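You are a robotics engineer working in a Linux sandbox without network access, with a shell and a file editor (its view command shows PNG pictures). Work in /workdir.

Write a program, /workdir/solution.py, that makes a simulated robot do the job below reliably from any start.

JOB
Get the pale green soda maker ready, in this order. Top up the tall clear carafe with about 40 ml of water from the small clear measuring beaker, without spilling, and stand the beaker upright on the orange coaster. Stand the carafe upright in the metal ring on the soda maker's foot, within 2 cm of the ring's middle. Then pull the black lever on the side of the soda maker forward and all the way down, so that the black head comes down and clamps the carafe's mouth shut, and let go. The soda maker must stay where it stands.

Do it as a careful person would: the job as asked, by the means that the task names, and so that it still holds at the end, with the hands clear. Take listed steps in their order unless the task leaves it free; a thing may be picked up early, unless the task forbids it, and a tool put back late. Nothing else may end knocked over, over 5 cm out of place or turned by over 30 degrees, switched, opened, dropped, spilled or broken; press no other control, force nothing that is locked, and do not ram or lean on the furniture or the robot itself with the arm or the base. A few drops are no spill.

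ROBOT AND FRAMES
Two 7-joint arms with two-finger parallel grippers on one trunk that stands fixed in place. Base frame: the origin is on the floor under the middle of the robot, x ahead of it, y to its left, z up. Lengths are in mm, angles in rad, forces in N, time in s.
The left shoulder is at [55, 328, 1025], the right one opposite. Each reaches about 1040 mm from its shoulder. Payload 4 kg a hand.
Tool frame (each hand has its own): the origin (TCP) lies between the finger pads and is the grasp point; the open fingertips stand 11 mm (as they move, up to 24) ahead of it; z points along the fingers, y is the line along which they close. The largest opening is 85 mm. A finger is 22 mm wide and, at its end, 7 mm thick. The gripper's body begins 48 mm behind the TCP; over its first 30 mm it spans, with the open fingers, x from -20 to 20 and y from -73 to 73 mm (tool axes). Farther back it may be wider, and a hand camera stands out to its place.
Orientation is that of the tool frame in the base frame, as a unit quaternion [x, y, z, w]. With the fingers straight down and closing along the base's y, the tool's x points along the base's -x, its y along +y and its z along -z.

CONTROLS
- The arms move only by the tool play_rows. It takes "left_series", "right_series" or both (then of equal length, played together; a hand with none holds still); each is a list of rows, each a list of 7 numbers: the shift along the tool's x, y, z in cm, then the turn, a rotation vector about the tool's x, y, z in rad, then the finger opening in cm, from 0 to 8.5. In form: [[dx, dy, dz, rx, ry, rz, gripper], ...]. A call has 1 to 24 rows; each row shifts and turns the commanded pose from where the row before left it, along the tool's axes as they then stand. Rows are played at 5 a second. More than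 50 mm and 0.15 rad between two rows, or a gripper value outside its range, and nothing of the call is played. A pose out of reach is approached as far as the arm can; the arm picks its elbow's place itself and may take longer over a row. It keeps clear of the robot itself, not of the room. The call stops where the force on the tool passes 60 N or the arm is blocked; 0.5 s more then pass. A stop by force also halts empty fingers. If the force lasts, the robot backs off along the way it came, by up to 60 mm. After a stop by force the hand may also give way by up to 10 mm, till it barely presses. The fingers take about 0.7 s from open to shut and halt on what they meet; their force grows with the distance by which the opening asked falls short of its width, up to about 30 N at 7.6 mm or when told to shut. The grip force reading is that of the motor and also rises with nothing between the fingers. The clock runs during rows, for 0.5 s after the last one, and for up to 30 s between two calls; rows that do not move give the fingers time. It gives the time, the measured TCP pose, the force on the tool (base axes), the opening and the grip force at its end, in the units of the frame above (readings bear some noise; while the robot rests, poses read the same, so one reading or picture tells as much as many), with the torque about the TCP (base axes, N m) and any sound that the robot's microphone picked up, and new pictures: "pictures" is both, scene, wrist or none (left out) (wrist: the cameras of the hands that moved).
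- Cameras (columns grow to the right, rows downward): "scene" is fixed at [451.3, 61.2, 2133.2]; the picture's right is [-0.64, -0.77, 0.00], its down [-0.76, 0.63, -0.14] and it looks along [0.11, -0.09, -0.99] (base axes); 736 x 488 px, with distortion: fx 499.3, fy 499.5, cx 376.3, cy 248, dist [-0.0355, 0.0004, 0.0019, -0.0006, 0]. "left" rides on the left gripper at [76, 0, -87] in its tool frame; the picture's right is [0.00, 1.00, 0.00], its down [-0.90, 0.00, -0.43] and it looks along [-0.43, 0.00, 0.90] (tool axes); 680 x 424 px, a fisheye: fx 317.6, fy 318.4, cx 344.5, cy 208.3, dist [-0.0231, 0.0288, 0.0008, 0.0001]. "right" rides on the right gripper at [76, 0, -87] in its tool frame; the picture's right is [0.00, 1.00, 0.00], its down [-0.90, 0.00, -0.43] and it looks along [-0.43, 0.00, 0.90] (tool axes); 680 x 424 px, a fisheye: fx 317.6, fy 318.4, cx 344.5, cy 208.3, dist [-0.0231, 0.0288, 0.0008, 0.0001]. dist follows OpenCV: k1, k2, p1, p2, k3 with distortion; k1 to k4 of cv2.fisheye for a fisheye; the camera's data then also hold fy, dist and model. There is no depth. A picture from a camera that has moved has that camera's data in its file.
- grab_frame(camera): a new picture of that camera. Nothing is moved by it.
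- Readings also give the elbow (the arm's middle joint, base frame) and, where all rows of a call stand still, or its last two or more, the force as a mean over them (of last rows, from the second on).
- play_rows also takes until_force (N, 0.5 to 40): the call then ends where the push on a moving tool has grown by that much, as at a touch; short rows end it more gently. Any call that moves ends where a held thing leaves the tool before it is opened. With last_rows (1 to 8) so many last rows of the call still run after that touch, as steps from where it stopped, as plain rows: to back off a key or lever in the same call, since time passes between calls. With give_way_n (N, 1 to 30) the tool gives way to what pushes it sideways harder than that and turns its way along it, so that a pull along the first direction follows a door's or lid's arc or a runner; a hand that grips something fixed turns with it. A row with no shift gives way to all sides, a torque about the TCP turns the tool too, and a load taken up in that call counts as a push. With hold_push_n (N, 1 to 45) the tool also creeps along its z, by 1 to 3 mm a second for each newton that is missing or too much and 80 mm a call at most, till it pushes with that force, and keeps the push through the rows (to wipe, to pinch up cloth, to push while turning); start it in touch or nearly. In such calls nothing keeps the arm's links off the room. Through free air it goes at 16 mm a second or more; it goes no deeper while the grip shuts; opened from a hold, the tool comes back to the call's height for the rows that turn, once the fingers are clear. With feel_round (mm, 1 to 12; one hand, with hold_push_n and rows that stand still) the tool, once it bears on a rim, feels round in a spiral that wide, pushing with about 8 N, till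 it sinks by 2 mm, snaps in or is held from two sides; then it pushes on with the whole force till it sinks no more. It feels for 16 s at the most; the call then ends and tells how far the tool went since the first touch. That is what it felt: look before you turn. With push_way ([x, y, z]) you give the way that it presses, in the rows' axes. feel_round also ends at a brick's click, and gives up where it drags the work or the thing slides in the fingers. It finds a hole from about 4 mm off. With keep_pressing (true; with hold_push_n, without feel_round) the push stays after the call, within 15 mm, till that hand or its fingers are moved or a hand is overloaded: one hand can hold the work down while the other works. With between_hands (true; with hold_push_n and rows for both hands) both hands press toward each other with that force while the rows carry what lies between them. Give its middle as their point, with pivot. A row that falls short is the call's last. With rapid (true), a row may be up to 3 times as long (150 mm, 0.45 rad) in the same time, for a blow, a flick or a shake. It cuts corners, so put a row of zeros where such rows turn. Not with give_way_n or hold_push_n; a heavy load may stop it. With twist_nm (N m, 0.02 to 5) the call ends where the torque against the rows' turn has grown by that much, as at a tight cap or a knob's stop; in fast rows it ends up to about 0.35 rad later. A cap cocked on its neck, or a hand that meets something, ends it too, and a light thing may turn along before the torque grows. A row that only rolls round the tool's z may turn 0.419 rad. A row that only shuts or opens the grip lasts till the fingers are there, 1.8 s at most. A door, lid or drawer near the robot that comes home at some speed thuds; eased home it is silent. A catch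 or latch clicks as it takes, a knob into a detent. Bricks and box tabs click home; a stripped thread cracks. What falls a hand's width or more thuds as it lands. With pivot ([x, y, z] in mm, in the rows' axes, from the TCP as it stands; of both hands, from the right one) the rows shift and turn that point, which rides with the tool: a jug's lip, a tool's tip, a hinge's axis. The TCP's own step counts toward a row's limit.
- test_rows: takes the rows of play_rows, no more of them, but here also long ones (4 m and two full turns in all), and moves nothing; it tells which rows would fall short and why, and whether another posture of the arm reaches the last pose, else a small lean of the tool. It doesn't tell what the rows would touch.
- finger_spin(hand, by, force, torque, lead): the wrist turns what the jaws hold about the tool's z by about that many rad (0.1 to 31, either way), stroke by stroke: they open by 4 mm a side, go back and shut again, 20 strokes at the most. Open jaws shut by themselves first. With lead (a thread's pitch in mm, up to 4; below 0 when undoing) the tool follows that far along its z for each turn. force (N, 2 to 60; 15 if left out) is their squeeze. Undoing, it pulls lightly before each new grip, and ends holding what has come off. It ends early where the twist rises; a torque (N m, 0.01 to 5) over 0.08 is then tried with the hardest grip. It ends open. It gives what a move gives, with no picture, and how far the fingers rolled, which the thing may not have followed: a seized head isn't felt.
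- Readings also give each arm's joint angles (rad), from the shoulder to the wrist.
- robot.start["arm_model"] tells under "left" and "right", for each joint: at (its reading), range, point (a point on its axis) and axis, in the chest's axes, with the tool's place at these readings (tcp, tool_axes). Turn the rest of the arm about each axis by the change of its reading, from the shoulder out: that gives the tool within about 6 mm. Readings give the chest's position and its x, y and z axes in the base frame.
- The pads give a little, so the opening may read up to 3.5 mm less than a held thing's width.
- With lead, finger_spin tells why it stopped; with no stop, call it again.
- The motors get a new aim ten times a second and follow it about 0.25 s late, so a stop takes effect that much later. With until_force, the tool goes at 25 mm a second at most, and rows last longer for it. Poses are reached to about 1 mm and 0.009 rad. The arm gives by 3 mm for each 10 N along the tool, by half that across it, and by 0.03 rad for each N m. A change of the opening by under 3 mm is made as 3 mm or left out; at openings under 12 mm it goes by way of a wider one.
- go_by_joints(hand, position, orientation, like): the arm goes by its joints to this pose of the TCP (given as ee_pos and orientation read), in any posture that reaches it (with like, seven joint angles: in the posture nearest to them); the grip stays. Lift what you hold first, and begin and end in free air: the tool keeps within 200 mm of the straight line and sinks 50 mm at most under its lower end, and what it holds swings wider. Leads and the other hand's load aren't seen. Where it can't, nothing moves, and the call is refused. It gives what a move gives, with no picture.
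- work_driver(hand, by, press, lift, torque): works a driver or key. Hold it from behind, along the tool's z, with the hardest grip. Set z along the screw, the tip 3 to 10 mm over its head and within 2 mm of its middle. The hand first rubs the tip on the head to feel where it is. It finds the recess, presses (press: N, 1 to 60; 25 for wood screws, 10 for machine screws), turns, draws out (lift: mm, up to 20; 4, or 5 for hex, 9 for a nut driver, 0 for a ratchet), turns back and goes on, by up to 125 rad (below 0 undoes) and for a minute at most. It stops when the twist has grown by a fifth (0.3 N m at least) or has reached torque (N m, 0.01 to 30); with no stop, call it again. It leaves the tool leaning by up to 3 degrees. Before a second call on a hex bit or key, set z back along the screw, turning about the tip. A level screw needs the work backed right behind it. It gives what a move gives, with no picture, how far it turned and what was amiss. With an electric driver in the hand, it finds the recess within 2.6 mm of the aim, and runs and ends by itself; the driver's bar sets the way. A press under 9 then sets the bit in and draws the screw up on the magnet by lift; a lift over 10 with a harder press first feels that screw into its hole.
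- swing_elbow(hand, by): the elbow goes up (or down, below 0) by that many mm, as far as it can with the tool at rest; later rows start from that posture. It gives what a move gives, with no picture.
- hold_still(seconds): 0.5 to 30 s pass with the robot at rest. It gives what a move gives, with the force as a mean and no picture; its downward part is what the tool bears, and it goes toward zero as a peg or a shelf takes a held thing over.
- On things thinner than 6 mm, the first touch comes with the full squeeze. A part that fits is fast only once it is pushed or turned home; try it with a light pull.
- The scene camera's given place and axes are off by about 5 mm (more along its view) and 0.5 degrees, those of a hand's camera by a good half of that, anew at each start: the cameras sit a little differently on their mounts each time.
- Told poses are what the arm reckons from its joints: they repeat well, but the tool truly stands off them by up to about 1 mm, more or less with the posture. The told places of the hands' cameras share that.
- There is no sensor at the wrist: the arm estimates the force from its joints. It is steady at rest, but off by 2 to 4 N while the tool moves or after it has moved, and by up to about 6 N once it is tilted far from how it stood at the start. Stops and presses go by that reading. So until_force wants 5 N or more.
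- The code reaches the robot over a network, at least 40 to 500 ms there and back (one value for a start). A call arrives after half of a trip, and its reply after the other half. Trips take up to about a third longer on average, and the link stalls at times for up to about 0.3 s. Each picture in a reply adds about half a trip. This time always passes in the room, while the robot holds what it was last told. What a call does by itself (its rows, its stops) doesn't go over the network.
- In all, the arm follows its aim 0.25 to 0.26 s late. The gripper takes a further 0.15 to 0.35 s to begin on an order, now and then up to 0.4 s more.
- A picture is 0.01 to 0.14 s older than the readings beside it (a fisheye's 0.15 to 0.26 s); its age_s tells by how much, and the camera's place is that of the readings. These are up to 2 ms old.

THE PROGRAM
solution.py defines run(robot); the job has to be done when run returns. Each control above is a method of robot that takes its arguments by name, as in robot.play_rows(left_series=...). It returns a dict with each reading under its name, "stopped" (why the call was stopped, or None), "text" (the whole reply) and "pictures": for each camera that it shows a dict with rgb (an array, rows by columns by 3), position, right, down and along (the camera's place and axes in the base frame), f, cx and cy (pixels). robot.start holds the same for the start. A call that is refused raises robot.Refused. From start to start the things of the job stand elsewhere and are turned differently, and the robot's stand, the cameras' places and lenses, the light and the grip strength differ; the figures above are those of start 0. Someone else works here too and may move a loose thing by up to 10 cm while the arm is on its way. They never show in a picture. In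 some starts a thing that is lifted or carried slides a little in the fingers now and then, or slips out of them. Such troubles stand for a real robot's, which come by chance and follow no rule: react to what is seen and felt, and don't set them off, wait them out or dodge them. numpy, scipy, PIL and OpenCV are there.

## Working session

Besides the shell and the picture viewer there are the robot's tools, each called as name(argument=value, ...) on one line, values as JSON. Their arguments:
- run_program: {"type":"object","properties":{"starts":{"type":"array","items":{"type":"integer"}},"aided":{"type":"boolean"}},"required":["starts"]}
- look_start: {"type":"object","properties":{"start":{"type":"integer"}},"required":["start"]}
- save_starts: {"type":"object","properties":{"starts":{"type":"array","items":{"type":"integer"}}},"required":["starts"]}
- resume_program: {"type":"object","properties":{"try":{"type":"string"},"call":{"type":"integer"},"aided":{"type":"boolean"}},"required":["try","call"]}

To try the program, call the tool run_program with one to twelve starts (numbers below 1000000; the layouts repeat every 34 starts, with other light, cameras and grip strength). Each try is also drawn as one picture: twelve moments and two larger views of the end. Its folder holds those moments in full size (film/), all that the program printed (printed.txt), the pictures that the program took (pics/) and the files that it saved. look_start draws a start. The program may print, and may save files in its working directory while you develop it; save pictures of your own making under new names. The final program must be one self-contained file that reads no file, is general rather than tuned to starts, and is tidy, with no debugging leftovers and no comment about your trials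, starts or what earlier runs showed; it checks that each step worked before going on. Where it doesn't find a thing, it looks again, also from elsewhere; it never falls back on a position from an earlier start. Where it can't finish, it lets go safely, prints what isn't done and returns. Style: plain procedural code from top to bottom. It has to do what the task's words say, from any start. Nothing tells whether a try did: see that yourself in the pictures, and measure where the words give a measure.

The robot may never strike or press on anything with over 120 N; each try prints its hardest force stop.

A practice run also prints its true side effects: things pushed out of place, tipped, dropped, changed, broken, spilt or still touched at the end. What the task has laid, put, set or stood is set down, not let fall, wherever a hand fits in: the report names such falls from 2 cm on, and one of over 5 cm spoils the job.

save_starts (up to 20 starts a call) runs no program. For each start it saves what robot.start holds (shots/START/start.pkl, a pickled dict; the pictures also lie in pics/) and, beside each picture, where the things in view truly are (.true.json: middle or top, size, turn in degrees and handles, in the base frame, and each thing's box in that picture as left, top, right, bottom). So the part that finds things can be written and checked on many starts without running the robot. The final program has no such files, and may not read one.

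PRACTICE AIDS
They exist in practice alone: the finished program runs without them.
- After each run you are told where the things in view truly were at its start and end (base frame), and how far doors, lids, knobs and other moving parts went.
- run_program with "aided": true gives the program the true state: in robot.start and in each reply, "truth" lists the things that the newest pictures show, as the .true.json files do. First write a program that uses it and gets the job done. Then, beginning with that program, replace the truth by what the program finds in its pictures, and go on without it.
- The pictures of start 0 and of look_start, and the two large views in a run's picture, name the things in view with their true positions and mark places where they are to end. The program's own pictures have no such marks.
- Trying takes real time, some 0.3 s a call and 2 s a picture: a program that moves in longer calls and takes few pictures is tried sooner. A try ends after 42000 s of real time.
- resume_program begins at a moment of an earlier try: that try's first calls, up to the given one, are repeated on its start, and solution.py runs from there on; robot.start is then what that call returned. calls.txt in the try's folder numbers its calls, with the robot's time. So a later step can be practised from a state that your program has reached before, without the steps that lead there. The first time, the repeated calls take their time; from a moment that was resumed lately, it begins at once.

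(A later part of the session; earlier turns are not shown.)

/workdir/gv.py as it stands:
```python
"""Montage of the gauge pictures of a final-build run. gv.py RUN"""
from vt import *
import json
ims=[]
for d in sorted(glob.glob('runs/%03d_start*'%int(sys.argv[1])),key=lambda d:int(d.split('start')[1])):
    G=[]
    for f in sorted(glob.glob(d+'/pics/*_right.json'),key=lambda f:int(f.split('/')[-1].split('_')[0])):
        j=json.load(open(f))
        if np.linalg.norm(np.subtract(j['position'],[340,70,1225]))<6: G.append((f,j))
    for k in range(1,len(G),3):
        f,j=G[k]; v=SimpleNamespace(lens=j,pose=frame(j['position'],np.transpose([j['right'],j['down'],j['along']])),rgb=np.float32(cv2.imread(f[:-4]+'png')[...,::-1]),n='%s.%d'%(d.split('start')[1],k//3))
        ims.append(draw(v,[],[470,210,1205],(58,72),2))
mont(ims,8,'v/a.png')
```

run_program(starts=[59,61,62,63,65,66,68,69])

```text
start 59: the program ran to its end; ended at 389 s after 177 calls; force stops 0; side effects: none; picture: runs/033_start59/film.png
truly, at the start (base frame, mm): small measuring beaker middle [518.0, 166.0, 945.0], turned 79.0 degrees; soda carafe middle [517.0, 30.0, 1007.0], turned -164.0 degrees; cork coaster middle [694.0, 96.0, 913.0], turned 65.0 degrees; soda maker stand top [755.0, -60.0, 926.0], turned -90.0 degrees; soda maker clamp lever middle [770.0, -114.0, 1268.0], turned to 0.1 degrees (shut 0.0, open 85.0); strawberry middle [550.0, -388.0, 929.0], turned -154.0 degrees; strawberry middle [581.0, -347.0, 929.0], turned 86.0 degrees; blue berry dish middle [580.0, -370.0, 921.0], turned 90.0 degrees; strawberry middle [604.0, -380.0, 930.0], turned -29.0 degrees; white milk pitcher middle [570.0, -150.0, 972.0], turned -90.0 degrees; yellow pasta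 dish middle [615.0, 320.0, 936.0], turned 90.0 degrees; pasta die ring middle [689.0, 320.0, 1035.0], turned to 60.0 degrees (shut 0.0, open 60.0); pasta maker start button middle [701.0, 275.0, 1123.0], slid to -0.0 (shut 0.0, open 3.0); blender speed dial middle [717.0, -370.0, 995.0], turned to 0.0 degrees (shut 0.0, open 120.0); flour crock middle [610.0, 660.0, 965.0], turned -90.0 degrees; blender jug middle [810.0, -395.0, 1163.0], turned -90.0 degrees
truly, at the end (base frame, mm): small measuring beaker middle [714.0, 96.0, 951.0], turned -180.0 degrees; soda carafe middle [752.0, -61.0, 1023.0], turned 166.0 degrees; cork coaster middle [694.0, 96.0, 913.0], turned 65.0 degrees; soda maker clamp lever middle [732.0, -114.0, 1235.0], turned to 85.0 degrees (shut 0.0, open 85.0); pasta maker start button middle [701.0, 275.0, 1123.0], slid to -0.0 (shut 0.0, open 3.0); white milk pitcher middle [570.0, -150.0, 972.0], turned -90.0 degrees; pasta die ring middle [689.0, 320.0, 1035.0], turned to 60.0 degrees (shut 0.0, open 60.0); yellow pasta dish middle [615.0, 320.0, 936.0], turned 90.0 degrees; strawberry middle [581.0, -347.0, 929.0], turned 86.0 degrees; strawberry middle [550.0, -388.0, 929.0], turned -154.0 degrees; blue berry dish middle [580.0, -370.0, 921.0], turned 90.0 degrees; strawberry middle [604.0, -380.0, 930.0], turned -29.0 degrees; soda maker head middle [754.0, -60.0, 1130.0], slid to 51.9 (shut 0.0, open 53.0); soda maker gas button middle [779.0, -60.0, 1274.0], slid to -0.0 (shut 0.0, open 8.0); blender speed dial middle [717.0, -370.0, 995.0], turned to 0.0 degrees (shut 0.0, open 120.0); blender lid middle [810.0, -370.0, 1272.0], turned -90.0 degrees
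truly, parts that move: soda maker clamp lever turns from 0 (shut) to 85 (open) degrees: 0.1 at the start, 0.1 to 85 on the way, 85 at the end; pasta die ring turns from 0 (shut) to 60 (open) degrees: 60 at the start, 60 to 60 on the way, 60 at the end; pasta maker start button slides from 0 (shut) to 3 (open) mm: -0 at the start, -0 to -0 on the way, -0 at the end; blender speed dial turns from 0 (shut) to 120 (open) degrees: 0 at the start, 0 to 0 on the way, 0 at the end; soda maker head slides from 0 (shut) to 53 (open) mm: 0.2 at the start, 0.2 to 51.9 on the way, 51.9 at the end; soda maker gas button slides from 0 (shut) to 8 (open) mm: -0 at the start, -0 to -0 on the way, -0 at the end; pasta maker lid turns from 0 (shut) to 98 (open) degrees: -0 at the start, -0 to -0 on the way, -0 at the end; cutlery top drawer slides from 0 (shut) to 445 (open) mm: 0 at the start, 0 to 0 on the way, 0 at the end
Done: about 39 ml added, beaker on the coaster, carafe clamped in the ring.

start 61: the program ran to its end; ended at 429 s after 203 calls; force stops 0; side effects: none; picture: runs/033_start61/film.png
truly, at the start (base frame, mm): small measuring beaker middle [634.0, 124.0, 945.0], turned 155.0 degrees; soda carafe middle [527.0, 21.0, 1007.0], turned -103.0 degrees; cork coaster middle [853.0, 129.0, 913.0], turned -18.0 degrees; soda maker stand top [755.0, -60.0, 926.0], turned -90.0 degrees; soda maker clamp lever middle [770.0, -114.0, 1268.0], turned to 0.1 degrees (shut 0.0, open 85.0); strawberry middle [550.0, -388.0, 929.0], turned -154.0 degrees; strawberry middle [581.0, -347.0, 929.0], turned 86.0 degrees; blue berry dish middle [580.0, -370.0, 921.0], turned 90.0 degrees; strawberry middle [604.0, -380.0, 930.0], turned -29.0 degrees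; white milk pitcher middle [570.0, -150.0, 972.0], turned -90.0 degrees; yellow pasta dish middle [615.0, 320.0, 936.0], turned 90.0 degrees; pasta die ring middle [689.0, 320.0, 1035.0], turned to 60.0 degrees (shut 0.0, open 60.0); pasta maker start button middle [701.0, 275.0, 1123.0], slid to -0.0 (shut 0.0, open 3.0); blender speed dial middle [717.0, -370.0, 995.0], turned to 0.0 degrees (shut 0.0, open 120.0); flour crock middle [610.0, 660.0, 965.0], turned -90.0 degrees; blender jug middle [810.0, -395.0, 1163.0], turned -90.0 degrees
truly, at the end (base frame, mm): small measuring beaker middle [871.0, 129.0, 951.0], turned -150.0 degrees; soda carafe middle [753.0, -60.0, 1023.0], turned -119.0 degrees; cork coaster middle [853.0, 129.0, 913.0], turned -18.0 degrees; soda maker clamp lever middle [731.0, -113.0, 1235.0], turned to 85.0 degrees (shut 0.0, open 85.0); pasta maker start button middle [701.0, 275.0, 1123.0], slid to -0.0 (shut 0.0, open 3.0); white milk pitcher middle [570.0, -150.0, 972.0], turned -90.0 degrees; pasta die ring middle [689.0, 320.0, 1035.0], turned to 60.0 degrees (shut 0.0, open 60.0); yellow pasta dish middle [615.0, 320.0, 936.0], turned 90.0 degrees; strawberry middle [581.0, -347.0, 929.0], turned 86.0 degrees; strawberry middle [550.0, -388.0, 929.0], turned -154.0 degrees; blue berry dish middle [580.0, -370.0, 921.0], turned 90.0 degrees; strawberry middle [604.0, -380.0, 930.0], turned -29.0 degrees; soda maker head middle [753.0, -60.0, 1130.0], slid to 51.9 (shut 0.0, open 53.0); soda maker gas button middle [778.0, -60.0, 1274.0], slid to -0.0 (shut 0.0, open 8.0); blender speed dial middle [717.0, -370.0, 995.0], turned to 0.0 degrees (shut 0.0, open 120.0); blender lid middle [810.0, -370.0, 1272.0], turned -90.0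 degrees
truly, parts that move: soda maker clamp lever turns from 0 (shut) to 85 (open) degrees: 0.1 at the start, 0.1 to 85 on the way, 85 at the end; pasta die ring turns from 0 (shut) to 60 (open) degrees: 60 at the start, 60 to 60 on the way, 60 at the end; pasta maker start button slides from 0 (shut) to 3 (open) mm: -0 at the start, -0 to -0 on the way, -0 at the end; blender speed dial turns from 0 (shut) to 120 (open) degrees: 0 at the start, 0 to 0 on the way, 0 at the end; soda maker head slides from 0 (shut) to 53 (open) mm: 0.2 at the start, 0.2 to 51.9 on the way, 51.9 at the end; soda maker gas button slides from 0 (shut) to 8 (open) mm: -0 at the start, -0 to -0 on the way, -0 at the end; pasta maker lid turns from 0 (shut) to 98 (open) degrees: -0 at the start, -0 to -0 on the way, -0 at the end; cutlery top drawer slides from 0 (shut) to 445 (open) mm: 0 at the start, 0 to 0 on the way, 0 at the end
Done: about 40 ml added, beaker on the coaster, carafe clamped in the ring.

start 62: the program ran to its end; ended at 875 s after 372 calls; force stops 0; side effects: none; picture: runs/033_start62/film.png
truly, at the start (base frame, mm): small measuring beaker middle [601.0, 114.0, 945.0], turned 73.0 degrees; soda carafe middle [511.0, -20.0, 1007.0], turned 83.0 degrees; cork coaster middle [810.0, 33.0, 913.0], turned 86.0 degrees; soda maker stand top [755.0, -110.0, 926.0], turned -90.0 degrees; soda maker clamp lever middle [770.0, -164.0, 1268.0], turned to 0.1 degrees (shut 0.0, open 85.0); white milk pitcher middle [570.0, -200.0, 972.0], turned -90.0 degrees; strawberry middle [550.0, -438.0, 929.0], turned -154.0 degrees; strawberry middle [581.0, -397.0, 929.0], turned 86.0 degrees; blue berry dish middle [580.0, -420.0, 921.0],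 turned 90.0 degrees; yellow pasta dish middle [615.0, 270.0, 936.0], turned 90.0 degrees; strawberry middle [604.0, -430.0, 930.0], turned -29.0 degrees; pasta die ring middle [689.0, 270.0, 1035.0], turned to 60.0 degrees (shut 0.0, open 60.0); pasta maker start button middle [701.0, 225.0, 1123.0], slid to -0.0 (shut 0.0, open 3.0); blender speed dial middle [717.0, -420.0, 995.0], turned to 0.0 degrees (shut 0.0, open 120.0); flour crock middle [610.0, 610.0, 965.0], turned -90.0 degrees; soda maker head middle [755.0, -110.0, 1182.0], slid to 0.2 (shut 0.0, open 53.0)
truly, at the end (base frame, mm): small measuring beaker middle [829.0, 45.0, 951.0], turned -144.0 degrees; soda carafe middle [754.0, -110.0, 1023.0], turned 69.0 degrees; cork coaster middle [811.0, 33.0, 913.0], turned 85.0 degrees; soda maker clamp lever middle [734.0, -164.0, 1236.0], turned to 84.2 degrees (shut 0.0, open 85.0); white milk pitcher middle [570.0, -200.0, 972.0], turned -90.0 degrees; pasta maker start button middle [701.0, 225.0, 1123.0], slid to -0.0 (shut 0.0, open 3.0); pasta die ring middle [689.0, 270.0, 1035.0], turned to 60.0 degrees (shut 0.0, open 60.0); yellow pasta dish middle [615.0, 270.0, 936.0], turned 90.0 degrees; soda maker head middle [755.0, -110.0, 1130.0], slid to 51.9 (shut 0.0, open 53.0); strawberry middle [581.0, -397.0, 929.0], turned 86.0 degrees; soda maker gas button middle [780.0, -110.0, 1274.0], slid to -0.0 (shut 0.0, open 8.0); strawberry middle [550.0, -438.0, 929.0], turned -154.0 degrees; blue berry dish middle [580.0, -420.0, 921.0], turned 90.0 degrees; strawberry middle [604.0, -430.0, 930.0], turned -29.0 degrees; blender speed dial middle [717.0, -420.0, 995.0], turned to 0.0 degrees (shut 0.0, open 120.0)
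truly, parts that move: soda maker clamp lever turns from 0 (shut) to 85 (open) degrees: 0.1 at the start, 0.1 to 84.5 on the way, 84.2 at the end; pasta die ring turns from 0 (shut) to 60 (open) degrees: 60 at the start, 60 to 60 on the way, 60 at the end; pasta maker start button slides from 0 (shut) to 3 (open) mm: -0 at the start, -0 to -0 on the way, -0 at the end; blender speed dial turns from 0 (shut) to 120 (open) degrees: 0 at the start, 0 to 0 on the way, 0 at the end; soda maker head slides from 0 (shut) to 53 (open) mm: 0.2 at the start, 0.2 to 51.9 on the way, 51.9 at the end; soda maker gas button slides from 0 (shut) to 8 (open) mm: -0 at the start, -0 to -0 on the way, -0 at the end; pasta maker lid turns from 0 (shut) to 98 (open) degrees: -0 at the start, -0 to -0 on the way, -0 at the end; cutlery top drawer slides from 0 (shut) to 445 (open) mm: 0 at the start, 0 to 0 on the way, 0 at the end
Looking again, because the beaker slipped out of the fingers
Looking again, because the beaker slipped out of the fingers
Looking again, because the beaker slipped out of the fingers
Done: about 41 ml added, beaker on the coaster, carafe clamped in the ring.

start 63: the program ran to its end; ended at 466 s after 211 calls; force stops 0; side effects: none; picture: runs/033_start63/film.png
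truly, at the start (base frame, mm): small measuring beaker middle [652.0, 164.0, 945.0], turned -1.0 degrees; soda carafe middle [597.0, 61.0, 1007.0], turned 81.0 degrees; cork coaster middle [838.0, 109.0, 913.0], turned -133.0 degrees; soda maker stand top [805.0, -60.0, 926.0], turned -90.0 degrees; soda maker clamp lever middle [820.0, -114.0, 1268.0], turned to 0.1 degrees (shut 0.0, open 85.0); strawberry middle [600.0, -388.0, 929.0], turned -154.0 degrees; strawberry middle [631.0, -347.0, 929.0], turned 86.0 degrees; blue berry dish middle [630.0, -370.0, 921.0], turned 90.0 degrees; white milk pitcher middle [620.0, -150.0, 972.0], turned -90.0 degrees; strawberry middle [654.0, -380.0, 930.0], turned -29.0 degrees; yellow pasta dish middle [665.0, 320.0, 936.0], turned 90.0 degrees; pasta die ring middle [739.0, 320.0, 1035.0], turned to 60.0 degrees (shut 0.0, open 60.0); pasta maker start button middle [751.0, 275.0, 1123.0], slid to -0.0 (shut 0.0, open 3.0); blender speed dial middle [767.0, -370.0, 995.0], turned to 0.0 degrees (shut 0.0, open 120.0)
truly, at the end (base frame, mm): small measuring beaker middle [821.0, 106.0, 951.0], turned -29.0 degrees; soda carafe middle [804.0, -60.0, 1023.0], turned 67.0 degrees; cork coaster middle [838.0, 109.0, 913.0], turned -133.0 degrees; soda maker stand top [804.0, -60.0, 926.0], turned -90.0 degrees; soda maker clamp lever middle [783.0, -114.0, 1236.0], turned to 84.4 degrees (shut 0.0, open 85.0); white milk pitcher middle [620.0, -150.0, 972.0], turned -90.0 degrees; pasta maker start button middle [751.0, 275.0, 1123.0], slid to -0.0 (shut 0.0, open 3.0); pasta die ring middle [739.0, 320.0, 1035.0], turned to 60.0 degrees (shut 0.0, open 60.0); strawberry middle [600.0, -388.0, 929.0], turned -154.0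 degrees; strawberry middle [631.0, -347.0, 929.0], turned 86.0 degrees; yellow pasta dish middle [665.0, 320.0, 936.0], turned 90.0 degrees; blue berry dish middle [630.0, -370.0, 921.0], turned 90.0 degrees; strawberry middle [654.0, -380.0, 930.0], turned -29.0 degrees
truly, parts that move: soda maker clamp lever turns from 0 (shut) to 85 (open) degrees: 0.1 at the start, 0.1 to 84.8 on the way, 84.4 at the end; pasta die ring turns from 0 (shut) to 60 (open) degrees: 60 at the start, 60 to 60 on the way, 60 at the end; pasta maker start button slides from 0 (shut) to 3 (open) mm: -0 at the start, -0 to -0 on the way, -0 at the end; blender speed dial turns from 0 (shut) to 120 (open) degrees: 0 at the start, 0 to 0 on the way, 0 at the end; soda maker head slides from 0 (shut) to 53 (open) mm: 0.2 at the start, 0.1 to 51.9 on the way, 51.9 at the end; soda maker gas button slides from 0 (shut) to 8 (open) mm: -0 at the start, -0 to -0 on the way, -0 at the end; pasta maker lid turns from 0 (shut) to 98 (open) degrees: -0 at the start, -0 to -0 on the way, -0 at the end; cutlery top drawer slides from 0 (shut) to 445 (open) mm: 0 at the start, 0 to 0 on the way, 0 at the end
Done: about 38 ml added, beaker on the coaster, carafe clamped in the ring.

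start 65: the program ran to its end; ended at 459 s after 225 calls; force stops 0; side effects: none; picture: runs/033_start65/film.png
truly, at the start (base frame, mm): small measuring beaker middle [556.0, 207.0, 945.0], turned -47.0 degrees; soda carafe middle [546.0, 80.0, 1007.0], turned -139.0 degrees; cork coaster middle [755.0, 146.0, 913.0], turned 130.0 degrees; soda maker stand top [755.0, -10.0, 926.0], turned -90.0 degrees; soda maker clamp lever middle [770.0, -64.0, 1268.0], turned to 0.1 degrees (shut 0.0, open 85.0); strawberry middle [550.0, -338.0, 929.0], turned -154.0 degrees; strawberry middle [581.0, -297.0, 929.0], turned 86.0 degrees; blue berry dish middle [580.0, -320.0, 921.0], turned 90.0 degrees; strawberry middle [604.0, -330.0, 930.0], turned -29.0 degrees; yellow pasta dish middle [615.0, 370.0, 936.0], turned 90.0 degrees; pasta maker start button middle [701.0, 325.0, 1123.0], slid to -0.0 (shut 0.0, open 3.0); pasta die ring middle [689.0, 370.0, 1035.0], turned to 60.0 degrees (shut 0.0, open 60.0); white milk pitcher middle [570.0, -100.0, 972.0], turned -90.0 degrees; blender speed dial middle [717.0, -320.0, 995.0], turned to 0.0 degrees (shut 0.0, open 120.0); blender jug middle [810.0, -345.0, 1163.0], turned -90.0 degrees
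truly, at the end (base frame, mm): small measuring beaker middle [735.0, 151.0, 951.0], turned -12.0 degrees; soda carafe middle [752.0, -10.0, 1023.0], turned -172.0 degrees; cork coaster middle [755.0, 146.0, 913.0], turned 130.0 degrees; soda maker clamp lever middle [732.0, -64.0, 1235.0], turned to 84.5 degrees (shut 0.0, open 85.0); pasta maker start button middle [701.0, 325.0, 1123.0], slid to -0.0 (shut 0.0, open 3.0); white milk pitcher middle [570.0, -100.0, 972.0], turned -90.0 degrees; pasta die ring middle [689.0, 370.0, 1035.0], turned to 60.0 degrees (shut 0.0, open 60.0); strawberry middle [550.0, -338.0, 929.0], turned -154.0 degrees; strawberry middle [581.0, -297.0, 929.0], turned 86.0 degrees; blue berry dish middle [580.0, -320.0, 921.0], turned 90.0 degrees; yellow pasta dish middle [615.0, 370.0, 936.0], turned 90.0 degrees; strawberry middle [604.0, -330.0, 930.0], turned -29.0 degrees; blender speed dial middle [717.0, -320.0, 995.0], turned to 0.0 degrees (shut 0.0, open 120.0); blender lid middle [810.0, -320.0, 1272.0], turned -90.0 degrees; soda maker head middle [754.0, -10.0, 1130.0], slid to 51.9 (shut 0.0, open 53.0); blender jug middle [810.0, -345.0, 1163.0], turned -90.0 degrees
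truly, parts that move: soda maker clamp lever turns from 0 (shut) to 85 (open) degrees: 0.1 at the start, 0.1 to 84.5 on the way, 84.5 at the end; pasta maker start button slides from 0 (shut) to 3 (open) mm: -0 at the start, -0 to -0 on the way, -0 at the end; pasta die ring turns from 0 (shut) to 60 (open) degrees: 60 at the start, 60 to 60 on the way, 60 at the end; blender speed dial turns from 0 (shut) to 120 (open) degrees: 0 at the start, 0 to 0 on the way, 0 at the end; soda maker head slides from 0 (shut) to 53 (open) mm: 0.2 at the start, 0.2 to 51.9 on the way, 51.9 at the end; soda maker gas button slides from 0 (shut) to 8 (open) mm: -0 at the start, -0 to -0 on the way, -0 at the end; pasta maker lid turns from 0 (shut) to 98 (open) degrees: -0 at the start, -0 to -0 on the way, -0 at the end; cutlery top drawer slides from 0 (shut) to 445 (open) mm: 0 at the start, 0 to 0 on the way, 0 at the end
Looking again, because there is no room for the hand
Done: about 36 ml added, beaker on the coaster, carafe clamped in the ring.

start 66: the program ran to its end; ended at 396 s after 198 calls; force stops 0; side effects: none; picture: runs/033_start66/film.png
truly, at the start (base frame, mm): small measuring beaker middle [577.0, 164.0, 945.0], turned -148.0 degrees; soda carafe middle [562.0, -10.0, 1007.0], turned 14.0 degrees; cork coaster middle [805.0, 140.0, 913.0], turned -100.0 degrees; soda maker stand top [755.0, -60.0, 926.0], turned -90.0 degrees; soda maker clamp lever middle [770.0, -114.0, 1268.0], turned to 0.1 degrees (shut 0.0, open 85.0); strawberry middle [550.0, -388.0, 929.0], turned -154.0 degrees; strawberry middle [581.0, -347.0, 929.0], turned 86.0 degrees; blue berry dish middle [580.0, -370.0, 921.0], turned 90.0 degrees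; strawberry middle [604.0, -380.0, 930.0], turned -29.0 degrees; white milk pitcher middle [570.0, -150.0, 972.0], turned -90.0 degrees; yellow pasta dish middle [615.0, 320.0, 936.0], turned 90.0 degrees; pasta die ring middle [689.0, 320.0, 1035.0], turned to 60.0 degrees (shut 0.0, open 60.0); pasta maker start button middle [701.0, 275.0, 1123.0], slid to -0.0 (shut 0.0, open 3.0); blender speed dial middle [717.0, -370.0, 995.0], turned to 0.0 degrees (shut 0.0, open 120.0); flour crock middle [610.0, 660.0, 965.0], turned -90.0 degrees; blender jug middle [810.0, -395.0, 1163.0], turned -90.0 degrees
truly, at the end (base frame, mm): small measuring beaker middle [824.0, 135.0, 951.0], turned -164.0 degrees; soda carafe middle [753.0, -61.0, 1023.0], turned -1.0 degrees; cork coaster middle [805.0, 140.0, 913.0], turned -100.0 degrees; soda maker clamp lever middle [732.0, -113.0, 1235.0], turned to 84.9 degrees (shut 0.0, open 85.0); pasta maker start button middle [701.0, 275.0, 1123.0], slid to -0.0 (shut 0.0, open 3.0); white milk pitcher middle [570.0, -150.0, 972.0], turned -90.0 degrees; pasta die ring middle [689.0, 320.0, 1035.0], turned to 60.0 degrees (shut 0.0, open 60.0); yellow pasta dish middle [615.0, 320.0, 936.0], turned 90.0 degrees; strawberry middle [581.0, -347.0, 929.0], turned 86.0 degrees; strawberry middle [550.0, -388.0, 929.0], turned -154.0 degrees; blue berry dish middle [580.0, -370.0, 921.0], turned 90.0 degrees; strawberry middle [604.0, -380.0, 930.0], turned -29.0 degrees; soda maker head middle [754.0, -60.0, 1130.0], slid to 51.9 (shut 0.0, open 53.0); soda maker gas button middle [779.0, -60.0, 1274.0], slid to -0.0 (shut 0.0, open 8.0); blender speed dial middle [717.0, -370.0, 995.0], turned to 0.0 degrees (shut 0.0, open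 120.0); blender lid middle [810.0, -370.0, 1272.0], turned -90.0 degrees
truly, parts that move: soda maker clamp lever turns from 0 (shut) to 85 (open) degrees: 0.1 at the start, 0.1 to 84.9 on the way, 84.9 at the end; pasta die ring turns from 0 (shut) to 60 (open) degrees: 60 at the start, 60 to 60 on the way, 60 at the end; pasta maker start button slides from 0 (shut) to 3 (open) mm: -0 at the start, -0 to -0 on the way, -0 at the end; blender speed dial turns from 0 (shut) to 120 (open) degrees: 0 at the start, 0 to 0 on the way, 0 at the end; soda maker head slides from 0 (shut) to 53 (open) mm: 0.2 at the start, 0.2 to 51.9 on the way, 51.9 at the end; soda maker gas button slides from 0 (shut) to 8 (open) mm: -0 at the start, -0 to -0 on the way, -0 at the end; pasta maker lid turns from 0 (shut) to 98 (open) degrees: -0 at the start, -0 to -0 on the way, -0 at the end; cutlery top drawer slides from 0 (shut) to 445 (open) mm: 0 at the start, 0 to 0 on the way, 0 at the end
Done: about 39 ml added, beaker on the coaster, carafe clamped in the ring.

start 68: the program ran to its end; ended at 853 s after 404 calls; force stops 0; side effects: soda carafe tipped; spilled 31 ml or g; soda carafe was dropped, not set down; something was spilt; soda carafe was let fall 9 cm into its place; picture: runs/033_start68/film.png
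truly, at the start (base frame, mm): small measuring beaker middle [492.0, 169.0, 945.0], turned -48.0 degrees; soda carafe middle [469.0, 42.0, 1007.0], turned -118.0 degrees; cork coaster middle [816.0, 136.0, 913.0], turned -27.0 degrees; soda maker stand top [705.0, -60.0, 926.0], turned -90.0 degrees; soda maker clamp lever middle [720.0, -114.0, 1268.0], turned to 0.1 degrees (shut 0.0, open 85.0); strawberry middle [500.0, -388.0, 929.0], turned -154.0 degrees; strawberry middle [531.0, -347.0, 929.0], turned 86.0 degrees; blue berry dish middle [530.0, -370.0, 921.0], turned 90.0 degrees; strawberry middle [554.0, -380.0, 930.0], turned -29.0 degrees; yellow pasta dish middle [565.0, 320.0, 936.0], turned 90.0 degrees; white milk pitcher middle [520.0, -150.0, 972.0], turned -90.0 degrees; pasta die ring middle [639.0, 320.0, 1035.0], turned to 60.0 degrees (shut 0.0, open 60.0); pasta maker start button middle [651.0, 275.0, 1123.0], slid to -0.0 (shut 0.0, open 3.0); blender speed dial middle [667.0, -370.0, 995.0], turned to 0.0 degrees (shut 0.0, open 120.0); blender jug middle [760.0, -395.0, 1163.0], turned -90.0 degrees; blender drive middle [760.0, -370.0, 1056.0], turned to 0.0 degrees (shut 0.0, open 180.0)
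truly, at the end (base frame, mm): small measuring beaker middle [796.0, 124.0, 951.0], turned 1.0 degrees; soda carafe middle [662.0, -27.0, 973.0], turned -154.0 degrees; cork coaster middle [816.0, 136.0, 913.0], turned -27.0 degrees; soda maker clamp lever middle [720.0, -114.0, 1268.0], turned to 0.2 degrees (shut 0.0, open 85.0); white milk pitcher middle [520.0, -150.0, 972.0], turned -90.0 degrees; pasta maker start button middle [651.0, 275.0, 1123.0], slid to -0.0 (shut 0.0, open 3.0); strawberry middle [531.0, -347.0, 929.0], turned 86.0 degrees; strawberry middle [500.0, -388.0, 929.0], turned -154.0 degrees; blue berry dish middle [530.0, -370.0, 921.0], turned 90.0 degrees; strawberry middle [554.0, -380.0, 930.0], turned -29.0 degrees; soda maker head middle [705.0, -60.0, 1182.0], slid to 0.3 (shut 0.0, open 53.0); blender speed dial middle [667.0, -370.0, 995.0], turned to 0.0 degrees (shut 0.0, open 120.0); blender lid middle [760.0, -370.0, 1272.0], turned -90.0 degrees; soda maker gas button middle [730.0, -60.0, 1274.0], slid to -0.0 (shut 0.0, open 8.0); pasta die ring middle [639.0, 320.0, 1035.0], turned to 60.0 degrees (shut 0.0, open 60.0); blender jug middle [760.0, -395.0, 1163.0], turned -90.0 degrees
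truly, parts that move: soda maker clamp lever turns from 0 (shut) to 85 (open) degrees: 0.1 at the start, 0.1 to 0.2 on the way, 0.2 at the end; pasta die ring turns from 0 (shut) to 60 (open) degrees: 60 at the start, 60 to 60 on the way, 60 at the end; pasta maker start button slides from 0 (shut) to 3 (open) mm: -0 at the start, -0 to -0 on the way, -0 at the end; blender speed dial turns from 0 (shut) to 120 (open) degrees: 0 at the start, 0 to 0 on the way, 0 at the end; blender drive turns from 0 (shut) to 180 (open) degrees: 0 at the start, 0 to 0 on the way, 0 at the end; soda maker head slides from 0 (shut) to 53 (open) mm: 0.2 at the start, 0.2 to 0.3 on the way, 0.3 at the end; soda maker gas button slides from 0 (shut) to 8 (open) mm: -0 at the start, -0 to -0 on the way, -0 at the end; pasta maker lid turns from 0 (shut) to 98 (open) degrees: -0 at the start, -0 to -0 on the way, -0 at the end
Looking again, because there is no room for the hand
Looking again, because there is no room for the hand
Looking again, because the beaker slipped out of the fingers
Looking again, because the carafe slipped out of the fingers
Looking again, because the carafe was not found
Looking again, because the carafe was not found
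Looking again, because the carafe was not found
Looking again, because the carafe was not found
Not done: stand the carafe in the ring, pull the lever down, clear the hands

start 69: the program ran to its end; ended at 402 s after 200 calls; force stops 0; side effects: none; picture: runs/033_start69/film.png
truly, at the start (base frame, mm): small measuring beaker middle [590.0, 170.0, 945.0], turned 180.0 degrees; soda carafe middle [576.0, 25.0, 1007.0], turned 35.0 degrees; cork coaster middle [809.0, 102.0, 913.0], turned -58.0 degrees; soda maker stand top [755.0, -60.0, 926.0], turned -90.0 degrees; soda maker clamp lever middle [770.0, -114.0, 1268.0], turned to 0.1 degrees (shut 0.0, open 85.0); strawberry middle [550.0, -388.0, 929.0], turned -154.0 degrees; strawberry middle [581.0, -347.0, 929.0], turned 86.0 degrees; blue berry dish middle [580.0, -370.0, 921.0], turned 90.0 degrees; strawberry middle [604.0, -380.0, 930.0], turned -29.0 degrees; white milk pitcher middle [570.0, -150.0, 972.0], turned -90.0 degrees; yellow pasta dish middle [615.0, 320.0, 936.0], turned 90.0 degrees; pasta die ring middle [689.0, 320.0, 1035.0], turned to 60.0 degrees (shut 0.0, open 60.0); pasta maker start button middle [701.0, 275.0, 1123.0], slid to -0.0 (shut 0.0, open 3.0); blender speed dial middle [717.0, -370.0, 995.0], turned to 0.0 degrees (shut 0.0, open 120.0); flour crock middle [610.0, 660.0, 965.0], turned -90.0 degrees; blender jug middle [810.0, -395.0, 1163.0], turned -90.0 degrees
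truly, at the end (base frame, mm): small measuring beaker middle [828.0, 102.0, 951.0], turned -180.0 degrees; soda carafe middle [753.0, -59.0, 1023.0], turned 19.0 degrees; cork coaster middle [809.0, 102.0, 913.0], turned -58.0 degrees; soda maker clamp lever middle [731.0, -113.0, 1235.0], turned to 85.0 degrees (shut 0.0, open 85.0); pasta maker start button middle [701.0, 275.0, 1123.0], slid to -0.0 (shut 0.0, open 3.0); white milk pitcher middle [570.0, -150.0, 972.0], turned -90.0 degrees; pasta die ring middle [689.0, 320.0, 1035.0], turned to 60.0 degrees (shut 0.0, open 60.0); yellow pasta dish middle [615.0, 320.0, 936.0], turned 90.0 degrees; strawberry middle [581.0, -347.0, 929.0], turned 86.0 degrees; strawberry middle [550.0, -388.0, 929.0], turned -154.0 degrees; blue berry dish middle [580.0, -370.0, 921.0], turned 90.0 degrees; strawberry middle [604.0, -380.0, 930.0], turned -29.0 degrees; soda maker head middle [753.0, -59.0, 1130.0], slid to 51.9 (shut 0.0, open 53.0); soda maker gas button middle [778.0, -60.0, 1274.0], slid to -0.0 (shut 0.0, open 8.0); blender speed dial middle [717.0, -370.0, 995.0], turned to 0.0 degrees (shut 0.0, open 120.0); blender lid middle [810.0, -370.0, 1272.0], turned -90.0 degrees
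truly, parts that move: soda maker clamp lever turns from 0 (shut) to 85 (open) degrees: 0.1 at the start, 0.1 to 85 on the way, 85 at the end; pasta die ring turns from 0 (shut) to 60 (open) degrees: 60 at the start, 60 to 60 on the way, 60 at the end; pasta maker start button slides from 0 (shut) to 3 (open) mm: -0 at the start, -0 to -0 on the way, -0 at the end; blender speed dial turns from 0 (shut) to 120 (open) degrees: 0 at the start, 0 to 0 on the way, 0 at the end; soda maker head slides from 0 (shut) to 53 (open) mm: 0.2 at the start, 0.2 to 51.9 on the way, 51.9 at the end; soda maker gas button slides from 0 (shut) to 8 (open) mm: -0 at the start, -0 to -0 on the way, -0 at the end; pasta maker lid turns from 0 (shut) to 98 (open) degrees: -0 at the start, -0 to -0 on the way, -0 at the end; cutlery top drawer slides from 0 (shut) to 445 (open) mm: 0 at the start, 0 to 0 on the way, 0 at the end
Done: about 41 ml added, beaker on the coaster, carafe clamped in the ring.
```

```bash
cd /workdir; export OMP_NUM_THREADS=1 OPENBLAS_NUM_THREADS=1; python gv.py 33; ls runs/033_start68; cat runs/033_start68/printed.txt; grep -n "" runs/033_start68/calls.txt | sed -n 270,345p | cut -c1-220
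```

```text
calls.txt
film
film.png
pics
printed.txt
solution.py
Looking again, because there is no room for the hand
Looking again, because there is no room for the hand
Looking again, because the beaker slipped out of the fingers
Looking again, because the carafe slipped out of the fingers
Looking again, because the carafe was not found
Looking again, because the carafe was not found
Looking again, because the carafe was not found
Looking again, because the carafe was not found
Not done: stand the carafe in the ring, pull the lever down, clear the hands
270:270 543.7 s play_rows
271:271 545.9 s play_rows
272:272 546.9 s hold_still
273:273 547.0 s grab_frame
274:274 549.1 s play_rows
275:275 553.3 s go_by_joints
276:276 555.5 s play_rows
277:277 557.4 s play_rows
278:278 560.5 s go_by_joints
279:279 563.5 s go_by_joints
280:280 564.6 s hold_still
281:281 564.6 s grab_frame
282:282 567.7 s go_by_joints
283:283 570.7 s go_by_joints
284:284 571.8 s hold_still
285:285 572.0 s grab_frame
286:286 574.8 s go_by_joints
287:287 576.8 s go_by_joints
288:288 579.0 s go_by_joints
289:289 580.9 s go_by_joints
290:290 582.0 s hold_still
291:291 582.1 s grab_frame
292:292 584.4 s go_by_joints
293:293 585.5 s hold_still
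294:294 585.5 s grab_frame
295:295 591.7 s go_by_joints
296:296 592.8 s hold_still
297:297 592.8 s grab_frame
298:298 596.2 s go_by_joints
299:299 599.3 s go_by_joints
300:300 600.4 s hold_still
301:301 600.5 s grab_frame
302:302 602.4 s go_by_joints
303:303 604.6 s go_by_joints
304:304 606.6 s go_by_joints
305:305 609.3 s go_by_joints
306:306 610.3 s hold_still
307:307 610.4 s grab_frame
308:308 625.0 s play_rows
309:309 625.9 s play_rows
310:310 630.0 s go_by_joints
311:311 633.3 s go_by_joints
312:312 636.6 s go_by_joints
313:313 637.7 s hold_still
314:314 637.8 s grab_frame
315:315 643.0 s go_by_joints
316:316 644.0 s hold_still
317:317 644.1 s grab_frame
318:318 647.1 s go_by_joints
319:319 648.8 s go_by_joints
320:320 651.3 s go_by_joints
321:321 653.2 s go_by_joints
322:322 654.2 s hold_still
323:323 654.2 s grab_frame
324:324 656.8 s go_by_joints
325:325 657.9 s hold_still
326:326 657.9 s grab_frame
327:327 662.5 s go_by_joints
328:328 666.8 s go_by_joints
329:329 667.8 s hold_still
330:330 667.9 s grab_frame
331:331 672.5 s go_by_joints
332:332 673.6 s hold_still
333:333 673.6 s grab_frame
334:334 676.5 s go_by_joints
335:335 678.0 s go_by_joints
336:336 680.9 s go_by_joints
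337:337 682.0 s hold_still
338:338 682.2 s grab_frame
339:339 698.2 s play_rows
340:340 699.1 s play_rows
341:341 703.4 s go_by_joints
342:342 707.3 s go_by_joints
343:343 708.3 s hold_still
344:344 708.4 s grab_frame
345:345 713.2 s go_by_joints
```

View /workdir/runs/033_start68/film.png

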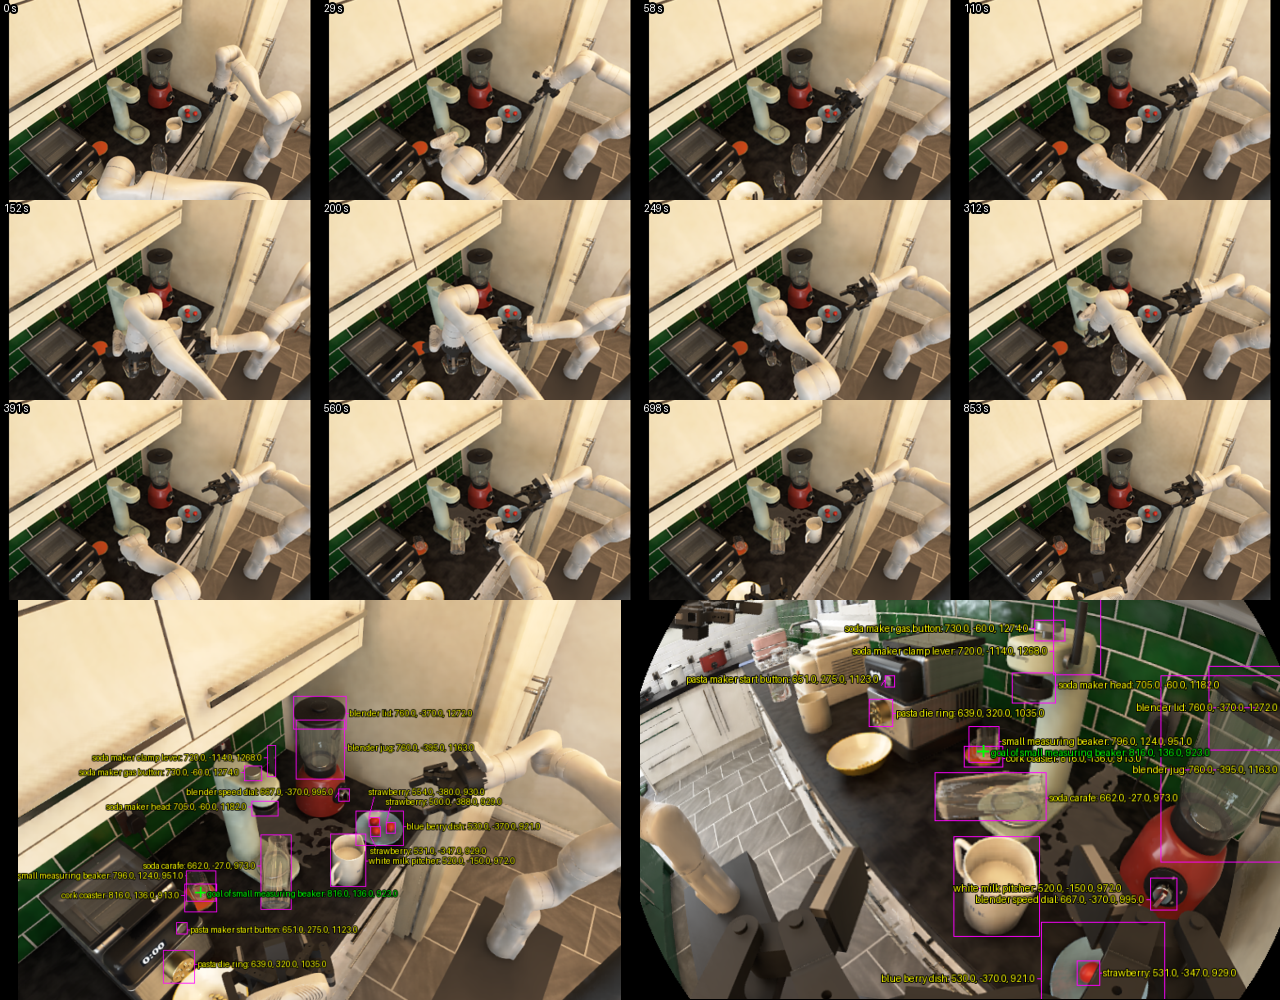

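View /workdir/v/a.png

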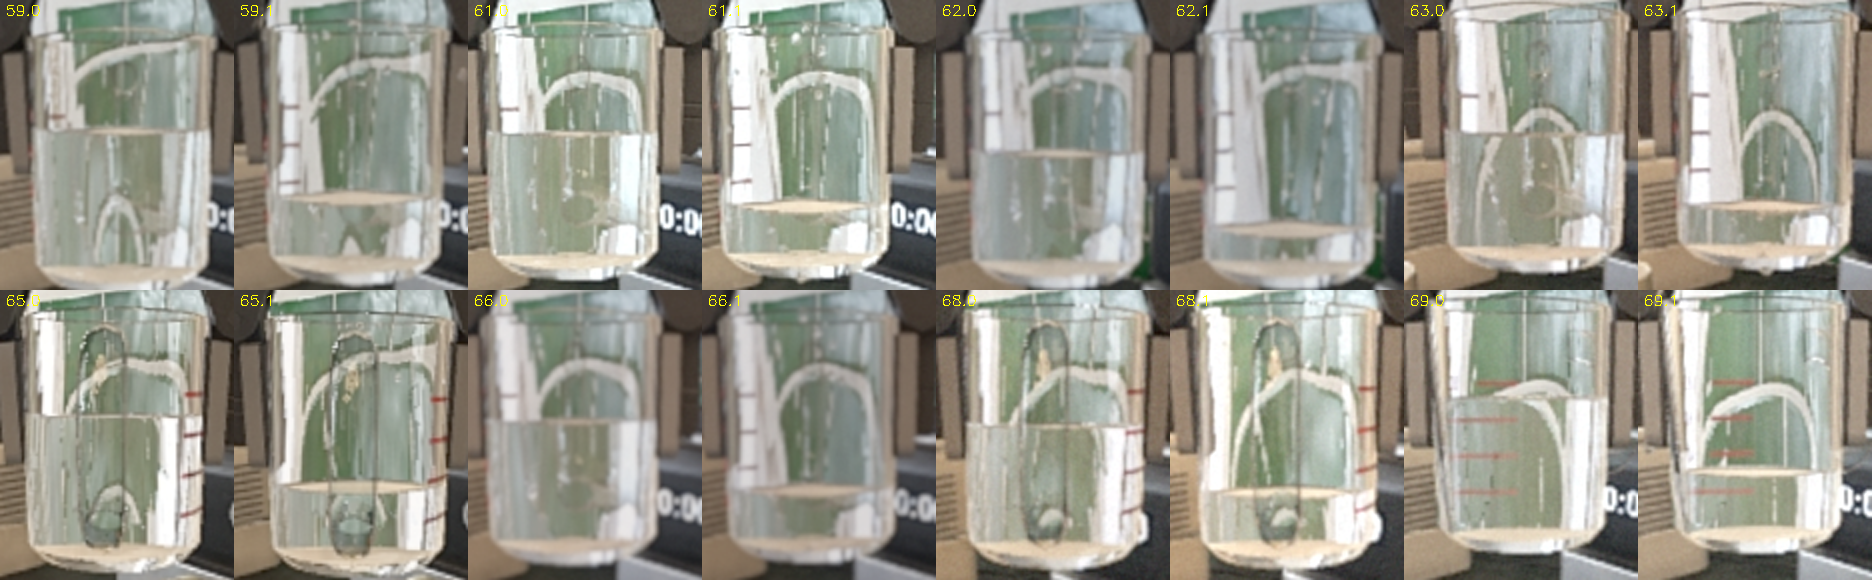

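```bash
cd /workdir && sed -n 250,279p runs/033_start68/calls.txt; ls runs/033_start68/pics | sort -n | awk -F_ '$1>255 && $1<285' | tr '\n' ' '; ls runs/033_start68/film; cat slips.py; cat probe_tail.py; cat probe_tail2.py; cat src/rec.py; cat replay.py
```

```text
250 508.2 s play_rows
251 509.6 s play_rows
252 511.8 s play_rows
253 513.4 s play_rows
254 515.5 s play_rows
255 516.5 s hold_still
256 516.6 s grab_frame
257 516.7 s grab_frame
258 518.0 s play_rows
259 523.1 s go_by_joints
260 525.5 s go_by_joints
261 530.5 s go_by_joints
262 533.2 s go_by_joints
263 534.9 s go_by_joints
264 536.3 s play_rows
265 537.3 s hold_still
266 537.4 s grab_frame
267 537.5 s grab_frame
268 538.4 s play_rows
269 541.6 s play_rows
270 543.7 s play_rows
271 545.9 s play_rows
272 546.9 s hold_still
273 547.0 s grab_frame
274 549.1 s play_rows
275 553.3 s go_by_joints
276 555.5 s play_rows
277 557.4 s play_rows
278 560.5 s go_by_joints
279 563.5 s go_by_joints
256_right.json 256_right.png 261_right.json 261_right.png 269_left.json 269_left.png 270_right.json 270_right.png 276_left.json 276_left.png 281_left.json 281_left.png 282_right.json 282_right.png 00_0s.png
01_29s.png
02_58s.png
03_110s.png
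04_152s.png
05_200s.png
06_249s.png
07_312s.png
08_391s.png
09_560s.png
10_698s.png
11_853s.png
import re,sys,ast,numpy as np
for a in sys.argv[1:]:
    run,start=a.split('_'); L=open(f'/workdir/runs/{int(run):03d}_start{start}/log.txt').read().split('\n'); ctx=[];t=0;out=[];n=0
    for l in L:
        m=re.match(r'(\d+) t([\d.]+) (\S+)',l)
        if m and ' l [' in l:
            t=float(m[2]); w=[x for x in m[3].split('>') if x in('pour','travel','lift','lower','gauge','take','back_off')]; ctx+=w[-1:]; gap=l.split()[-1]
        m=re.search(r'## held (\w+).*score ([\d.]+).*slip (\[.*?\]) (\[.*?\])',l)
        if m:
            n+=1; s,r=ast.literal_eval(m[3]),ast.literal_eval(m[4])
            if abs(r[1])>2 or abs(s[2])>2.5 or abs(s[0])>4: out.append('%.0f %s%s x%.0f z%.0f r%.0f'%(t,m[1][0],'P' if 'pour' in ctx else '',s[0],s[2],r[1]))
            ctx=[]
    print(a,n,'checks:','; '.join(out))


def show(tag):
    print(tag, [S.now.get(k) for k in ('time', 'stopped', 'left_ee_pos', 'left_ft_force', 'left_finger_gap')],
          [(t['centre'], t.get('foot_top_z')) for t in S.now.get('truth') or [] if t['name'] == 'soda carafe'])


def snap(tag):
    wait(0.5)
    note(S.robot.grab_frame(camera='left'))
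    note(S.robot.grab_frame(camera='right'))
    show(tag)


def run(robot):
    S.robot, S.now, S.held, S.at = robot, dict(robot.start), None, {}
    S.aim = {hand: tool(hand) for hand in ('left', 'right')}
    S.opening = {'left': 85.0, 'right': 85.0}
    grip = drawn_back(pointing([523, 127, 910 + 177], -50 * DEG, 8 * DEG), -DEPTH)
    slide('left', grip, 6, until_force=8)
    set_fingers('left', OPEN); show('shut'); print(S.now['left_grasp_force'])
    slide('left', raised(grip, 25), 7); snap('25')
    slide('left', raised(grip, 45), 14); show('45')
    a = raised(S.aim['left'], 4)
    c = frame(a[:3, 3] + 1.7 * np.array([64, -17, 0]), turn(12 * DEG * UP) @ a[:3, :3])
    for leg in range(6):
        ok = slide('left', a if leg % 2 else c, 6); show('carry')
        if not ok or S.now['left_finger_gap'] < 53:
            break
    snap('after')


def show(tag):
    print(tag, [S.now.get(k) for k in ('time', 'stopped', 'left_ee_pos', 'left_ft_force', 'left_finger_gap')],
          [(t['centre'], t.get('foot_top_z')) for t in S.now.get('truth') or [] if t['name'] == 'soda carafe'])


def snap(tag):
    wait(0.5)
    note(S.robot.grab_frame(camera='left'))
    note(S.robot.grab_frame(camera='right'))
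    show(tag)


def run(robot):
    S.robot, S.now, S.held, S.at = robot, dict(robot.start), None, {}
    S.aim = {hand: tool(hand) for hand in ('left', 'right')}
    S.opening = {'left': 85.0, 'right': 85.0}
    grip = drawn_back(S.aim['left'], -DEPTH)
    slide('left', grip, 6, until_force=8)
    set_fingers('left', OPEN); show('shut'); print(S.now['left_grasp_force'])
    slide('left', raised(grip, 25), 7); show('25'); snap('25'); print(S.now['left_grasp_force'])
    slide('left', raised(grip, 46), 14); show('46')
    if not S.now['stopped']:
        slide('left', frame([70, 0, 8]) @ S.aim['left'], 8); show('carry')
    snap('after'); print(S.now['left_grasp_force'])


# ---------------------------------------------------------------- recorder (dev only)
import pickle, time, traceback, sys
LOGFILE = open('log.txt', 'w', buffering=1)
TRUTH, CURVES, MAX_CALLS = {}, [], 450
TRUE_NAMES = {'beaker': 'small measuring beaker', 'carafe': 'soda carafe', 'coaster': 'cork coaster', 'maker': 'soda maker stand'}
def true_pose(name):
    t = TRUTH.get(TRUE_NAMES[name])
    if t is None: return None
    if name == 'maker': return standing(*t['top'][:2], (t['yaw'] + 90) * DEG)
    yaw = t['yaw'] * DEG * (name == 'beaker'); c = np.array(t['centre']) + 19.5 * heading(yaw) * (name == 'beaker')
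    return standing(c[0], c[1], yaw, t['foot_top_z'][0])
def log(*a):
    if a[0] in ('survey', 'check', 'search', 'held'):
        kind, name, pose, score, others = a; true = true_pose(name.strip('*')); extra = ''
        if kind == 'held':
            slip = pose @ np.linalg.inv(S.in_hand); extra = 'slip %s %s' % (np.round(slip[:3, 3], 1).tolist(), np.round(turn_between(np.eye(4), slip) / DEG, 1).tolist())
            pose = tool('left') @ pose
            if lean_of(pose) > 6 * DEG: true = None
        err = '' if true is None else 'err %s yaw %.0f' % (np.round(pose[:3, 3] - true[:3, 3], 1).tolist(), ((azimuth_of(pose[:3, 0]) - azimuth_of(true[:3, 0])) / DEG + 180) % 360 - 180 if name[0] in 'bm' else 0)
        a = ('   ##', kind, name, np.round(pose[:3, 3]).astype(int).tolist(), 'score %.2f' % score, err, extra, ' '.join('%.2f' % s for s in sorted(others)[::-1][:4]))
    elif a[0] == 'LEVEL':
        h, s = a[2]; CURVES.append((h, s)); peaks = np.flatnonzero(s == ndimage.maximum_filter(s, 15)); peaks = peaks[np.argsort(-s[peaks])[:3]]
        a = ('   ## LEVEL', ' '.join('%.1f(%.2f)' % (h[k], s[k]) for k in peaks))
    elif a[0] in ('POUR', 'TOUCH', 'LEVER', 'TROUBLE', 'MISS'):
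        a = ('   ##', *['%.1f' % x if isinstance(x, float) else x for x in a])
    print(*a, file=LOGFILE)

class Recorder:
    def __init__(self, robot):
        self.robot, self.start, self.Refused, self.count, self.calls = robot, robot.start, robot.Refused, 0, []
        self.keep('start', {}, robot.start)
    def keep(self, method, args, reply):
        stack = [f.name for f in traceback.extract_stack()[:-2] if f.name not in ('<module>', '<lambda>', 'run', 'job')]
        stack = [n for n in stack if n in globals()]
        TRUTH.update({t['name']: t for t in reply.get('truth') or []})
        pics = {c: {k: v for k, v in p.items() if k != 'rgb'} for c, p in (reply.get('pictures') or {}).items()}
        self.calls.append(dict(n=self.count, method=method, args=args, stack=stack, pics=pics, held=getattr(S, 'held', None),
                               in_hand=getattr(S, 'in_hand', None), at=dict(getattr(S, 'at', {})), reply={k: v for k, v in reply.items() if k != 'pictures'}))
        hand = args.get('hand') or ('left' if 'left_series' in args else 'right' if 'right_series' in args else None)
        line = '%d t%.1f %s %s' % (self.count, reply.get('time', -1), '>'.join(stack), args.get('camera', ''))
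        if hand:
            line += ' %s %s q%s F%s gap %s' % (hand[0], reply[hand + '_ee_pos'], np.round(reply[hand + '_joint angles'], 1).tolist(), reply[hand + '_ft_force'], reply[hand + '_finger_gap'])
        if method != 'hold_still': log(line)
        if reply.get('stopped'): log('   STOP', reply['stopped'][:110])
        if method != 'start':
            for text in reply['text'].split('\n'):
                if text and not text.startswith(('time:', 'left_', 'right_', 'chest ', 'truth', 'taken', 'left joints', 'right joints', 'stopped in')): log('   >>', text[:200])
        self.count += 1
    def __getattr__(self, method):
        def call(**args):
            reply = getattr(self.robot, method)(**args)
            self.keep(method, args, reply)
            if self.count > MAX_CALLS: raise RuntimeError('dev bail-out')
            return reply
        return call

job = run
def run(robot):
    recorder = Recorder(robot)
    try:
        job(recorder)
    except Exception:
        log(traceback.format_exc()); print(traceback.format_exc()[-600:])
    finally:
        pickle.dump(recorder.calls, open('calls.pkl', 'wb'))
"""Replays a recorded try through the present sources. replay.py RUN START [stub|dev]"""
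import sys, os, traceback, numpy as np, rv
def source(kind):
    text = ''.join(open('/workdir/src/' + f).read() for f in ('p1_motion.py', 'stub.py' if kind == 'stub' else 'p2_vision.py', 'p3_steps.py'))
    name = '/tmp/sol_%s.py' % kind; open(name, 'w').write(text); G = {'log': print}
    exec(compile(text, name, 'exec'), G); return G
class End(BaseException): pass
class Replay:
    class Refused(Exception): pass
    def __init__(s, run, start):
        s.calls, s.pics, s.k = rv.calls(run, start), rv.pictures(run, start), 0
        s.start = s.reply(0)
    def reply(s, k):
        return dict(s.calls[k]['reply'], pictures={p['cam']: rv.rgb(p) for p in s.pics if p['n'] == k})
    def __getattr__(s, method):
        def call(**args):
            s.k += 1
            if s.k >= len(s.calls) or s.calls[s.k]['method'] != method:
                s.next = method, args; raise End()
            return s.reply(s.k)
        return call
if __name__ == '__main__':
    G = source(sys.argv[3] if len(sys.argv) > 3 else 'dev'); r = Replay(int(sys.argv[1]), int(sys.argv[2]))
    if len(sys.argv) > 4: G['log'] = lambda *a: None
    try: G['run'](r)
    except End:
        print('ended at', r.k, [f.name for f in traceback.extract_tb(sys.exc_info()[2])])
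        m, a = r.next
        if 'like' in a: print(m, a['hand'], np.round(a['position']), np.round(a['like'], 2), 'from', G['tool'](a['hand'])[:3, 3], G['joints'](a['hand']))
```

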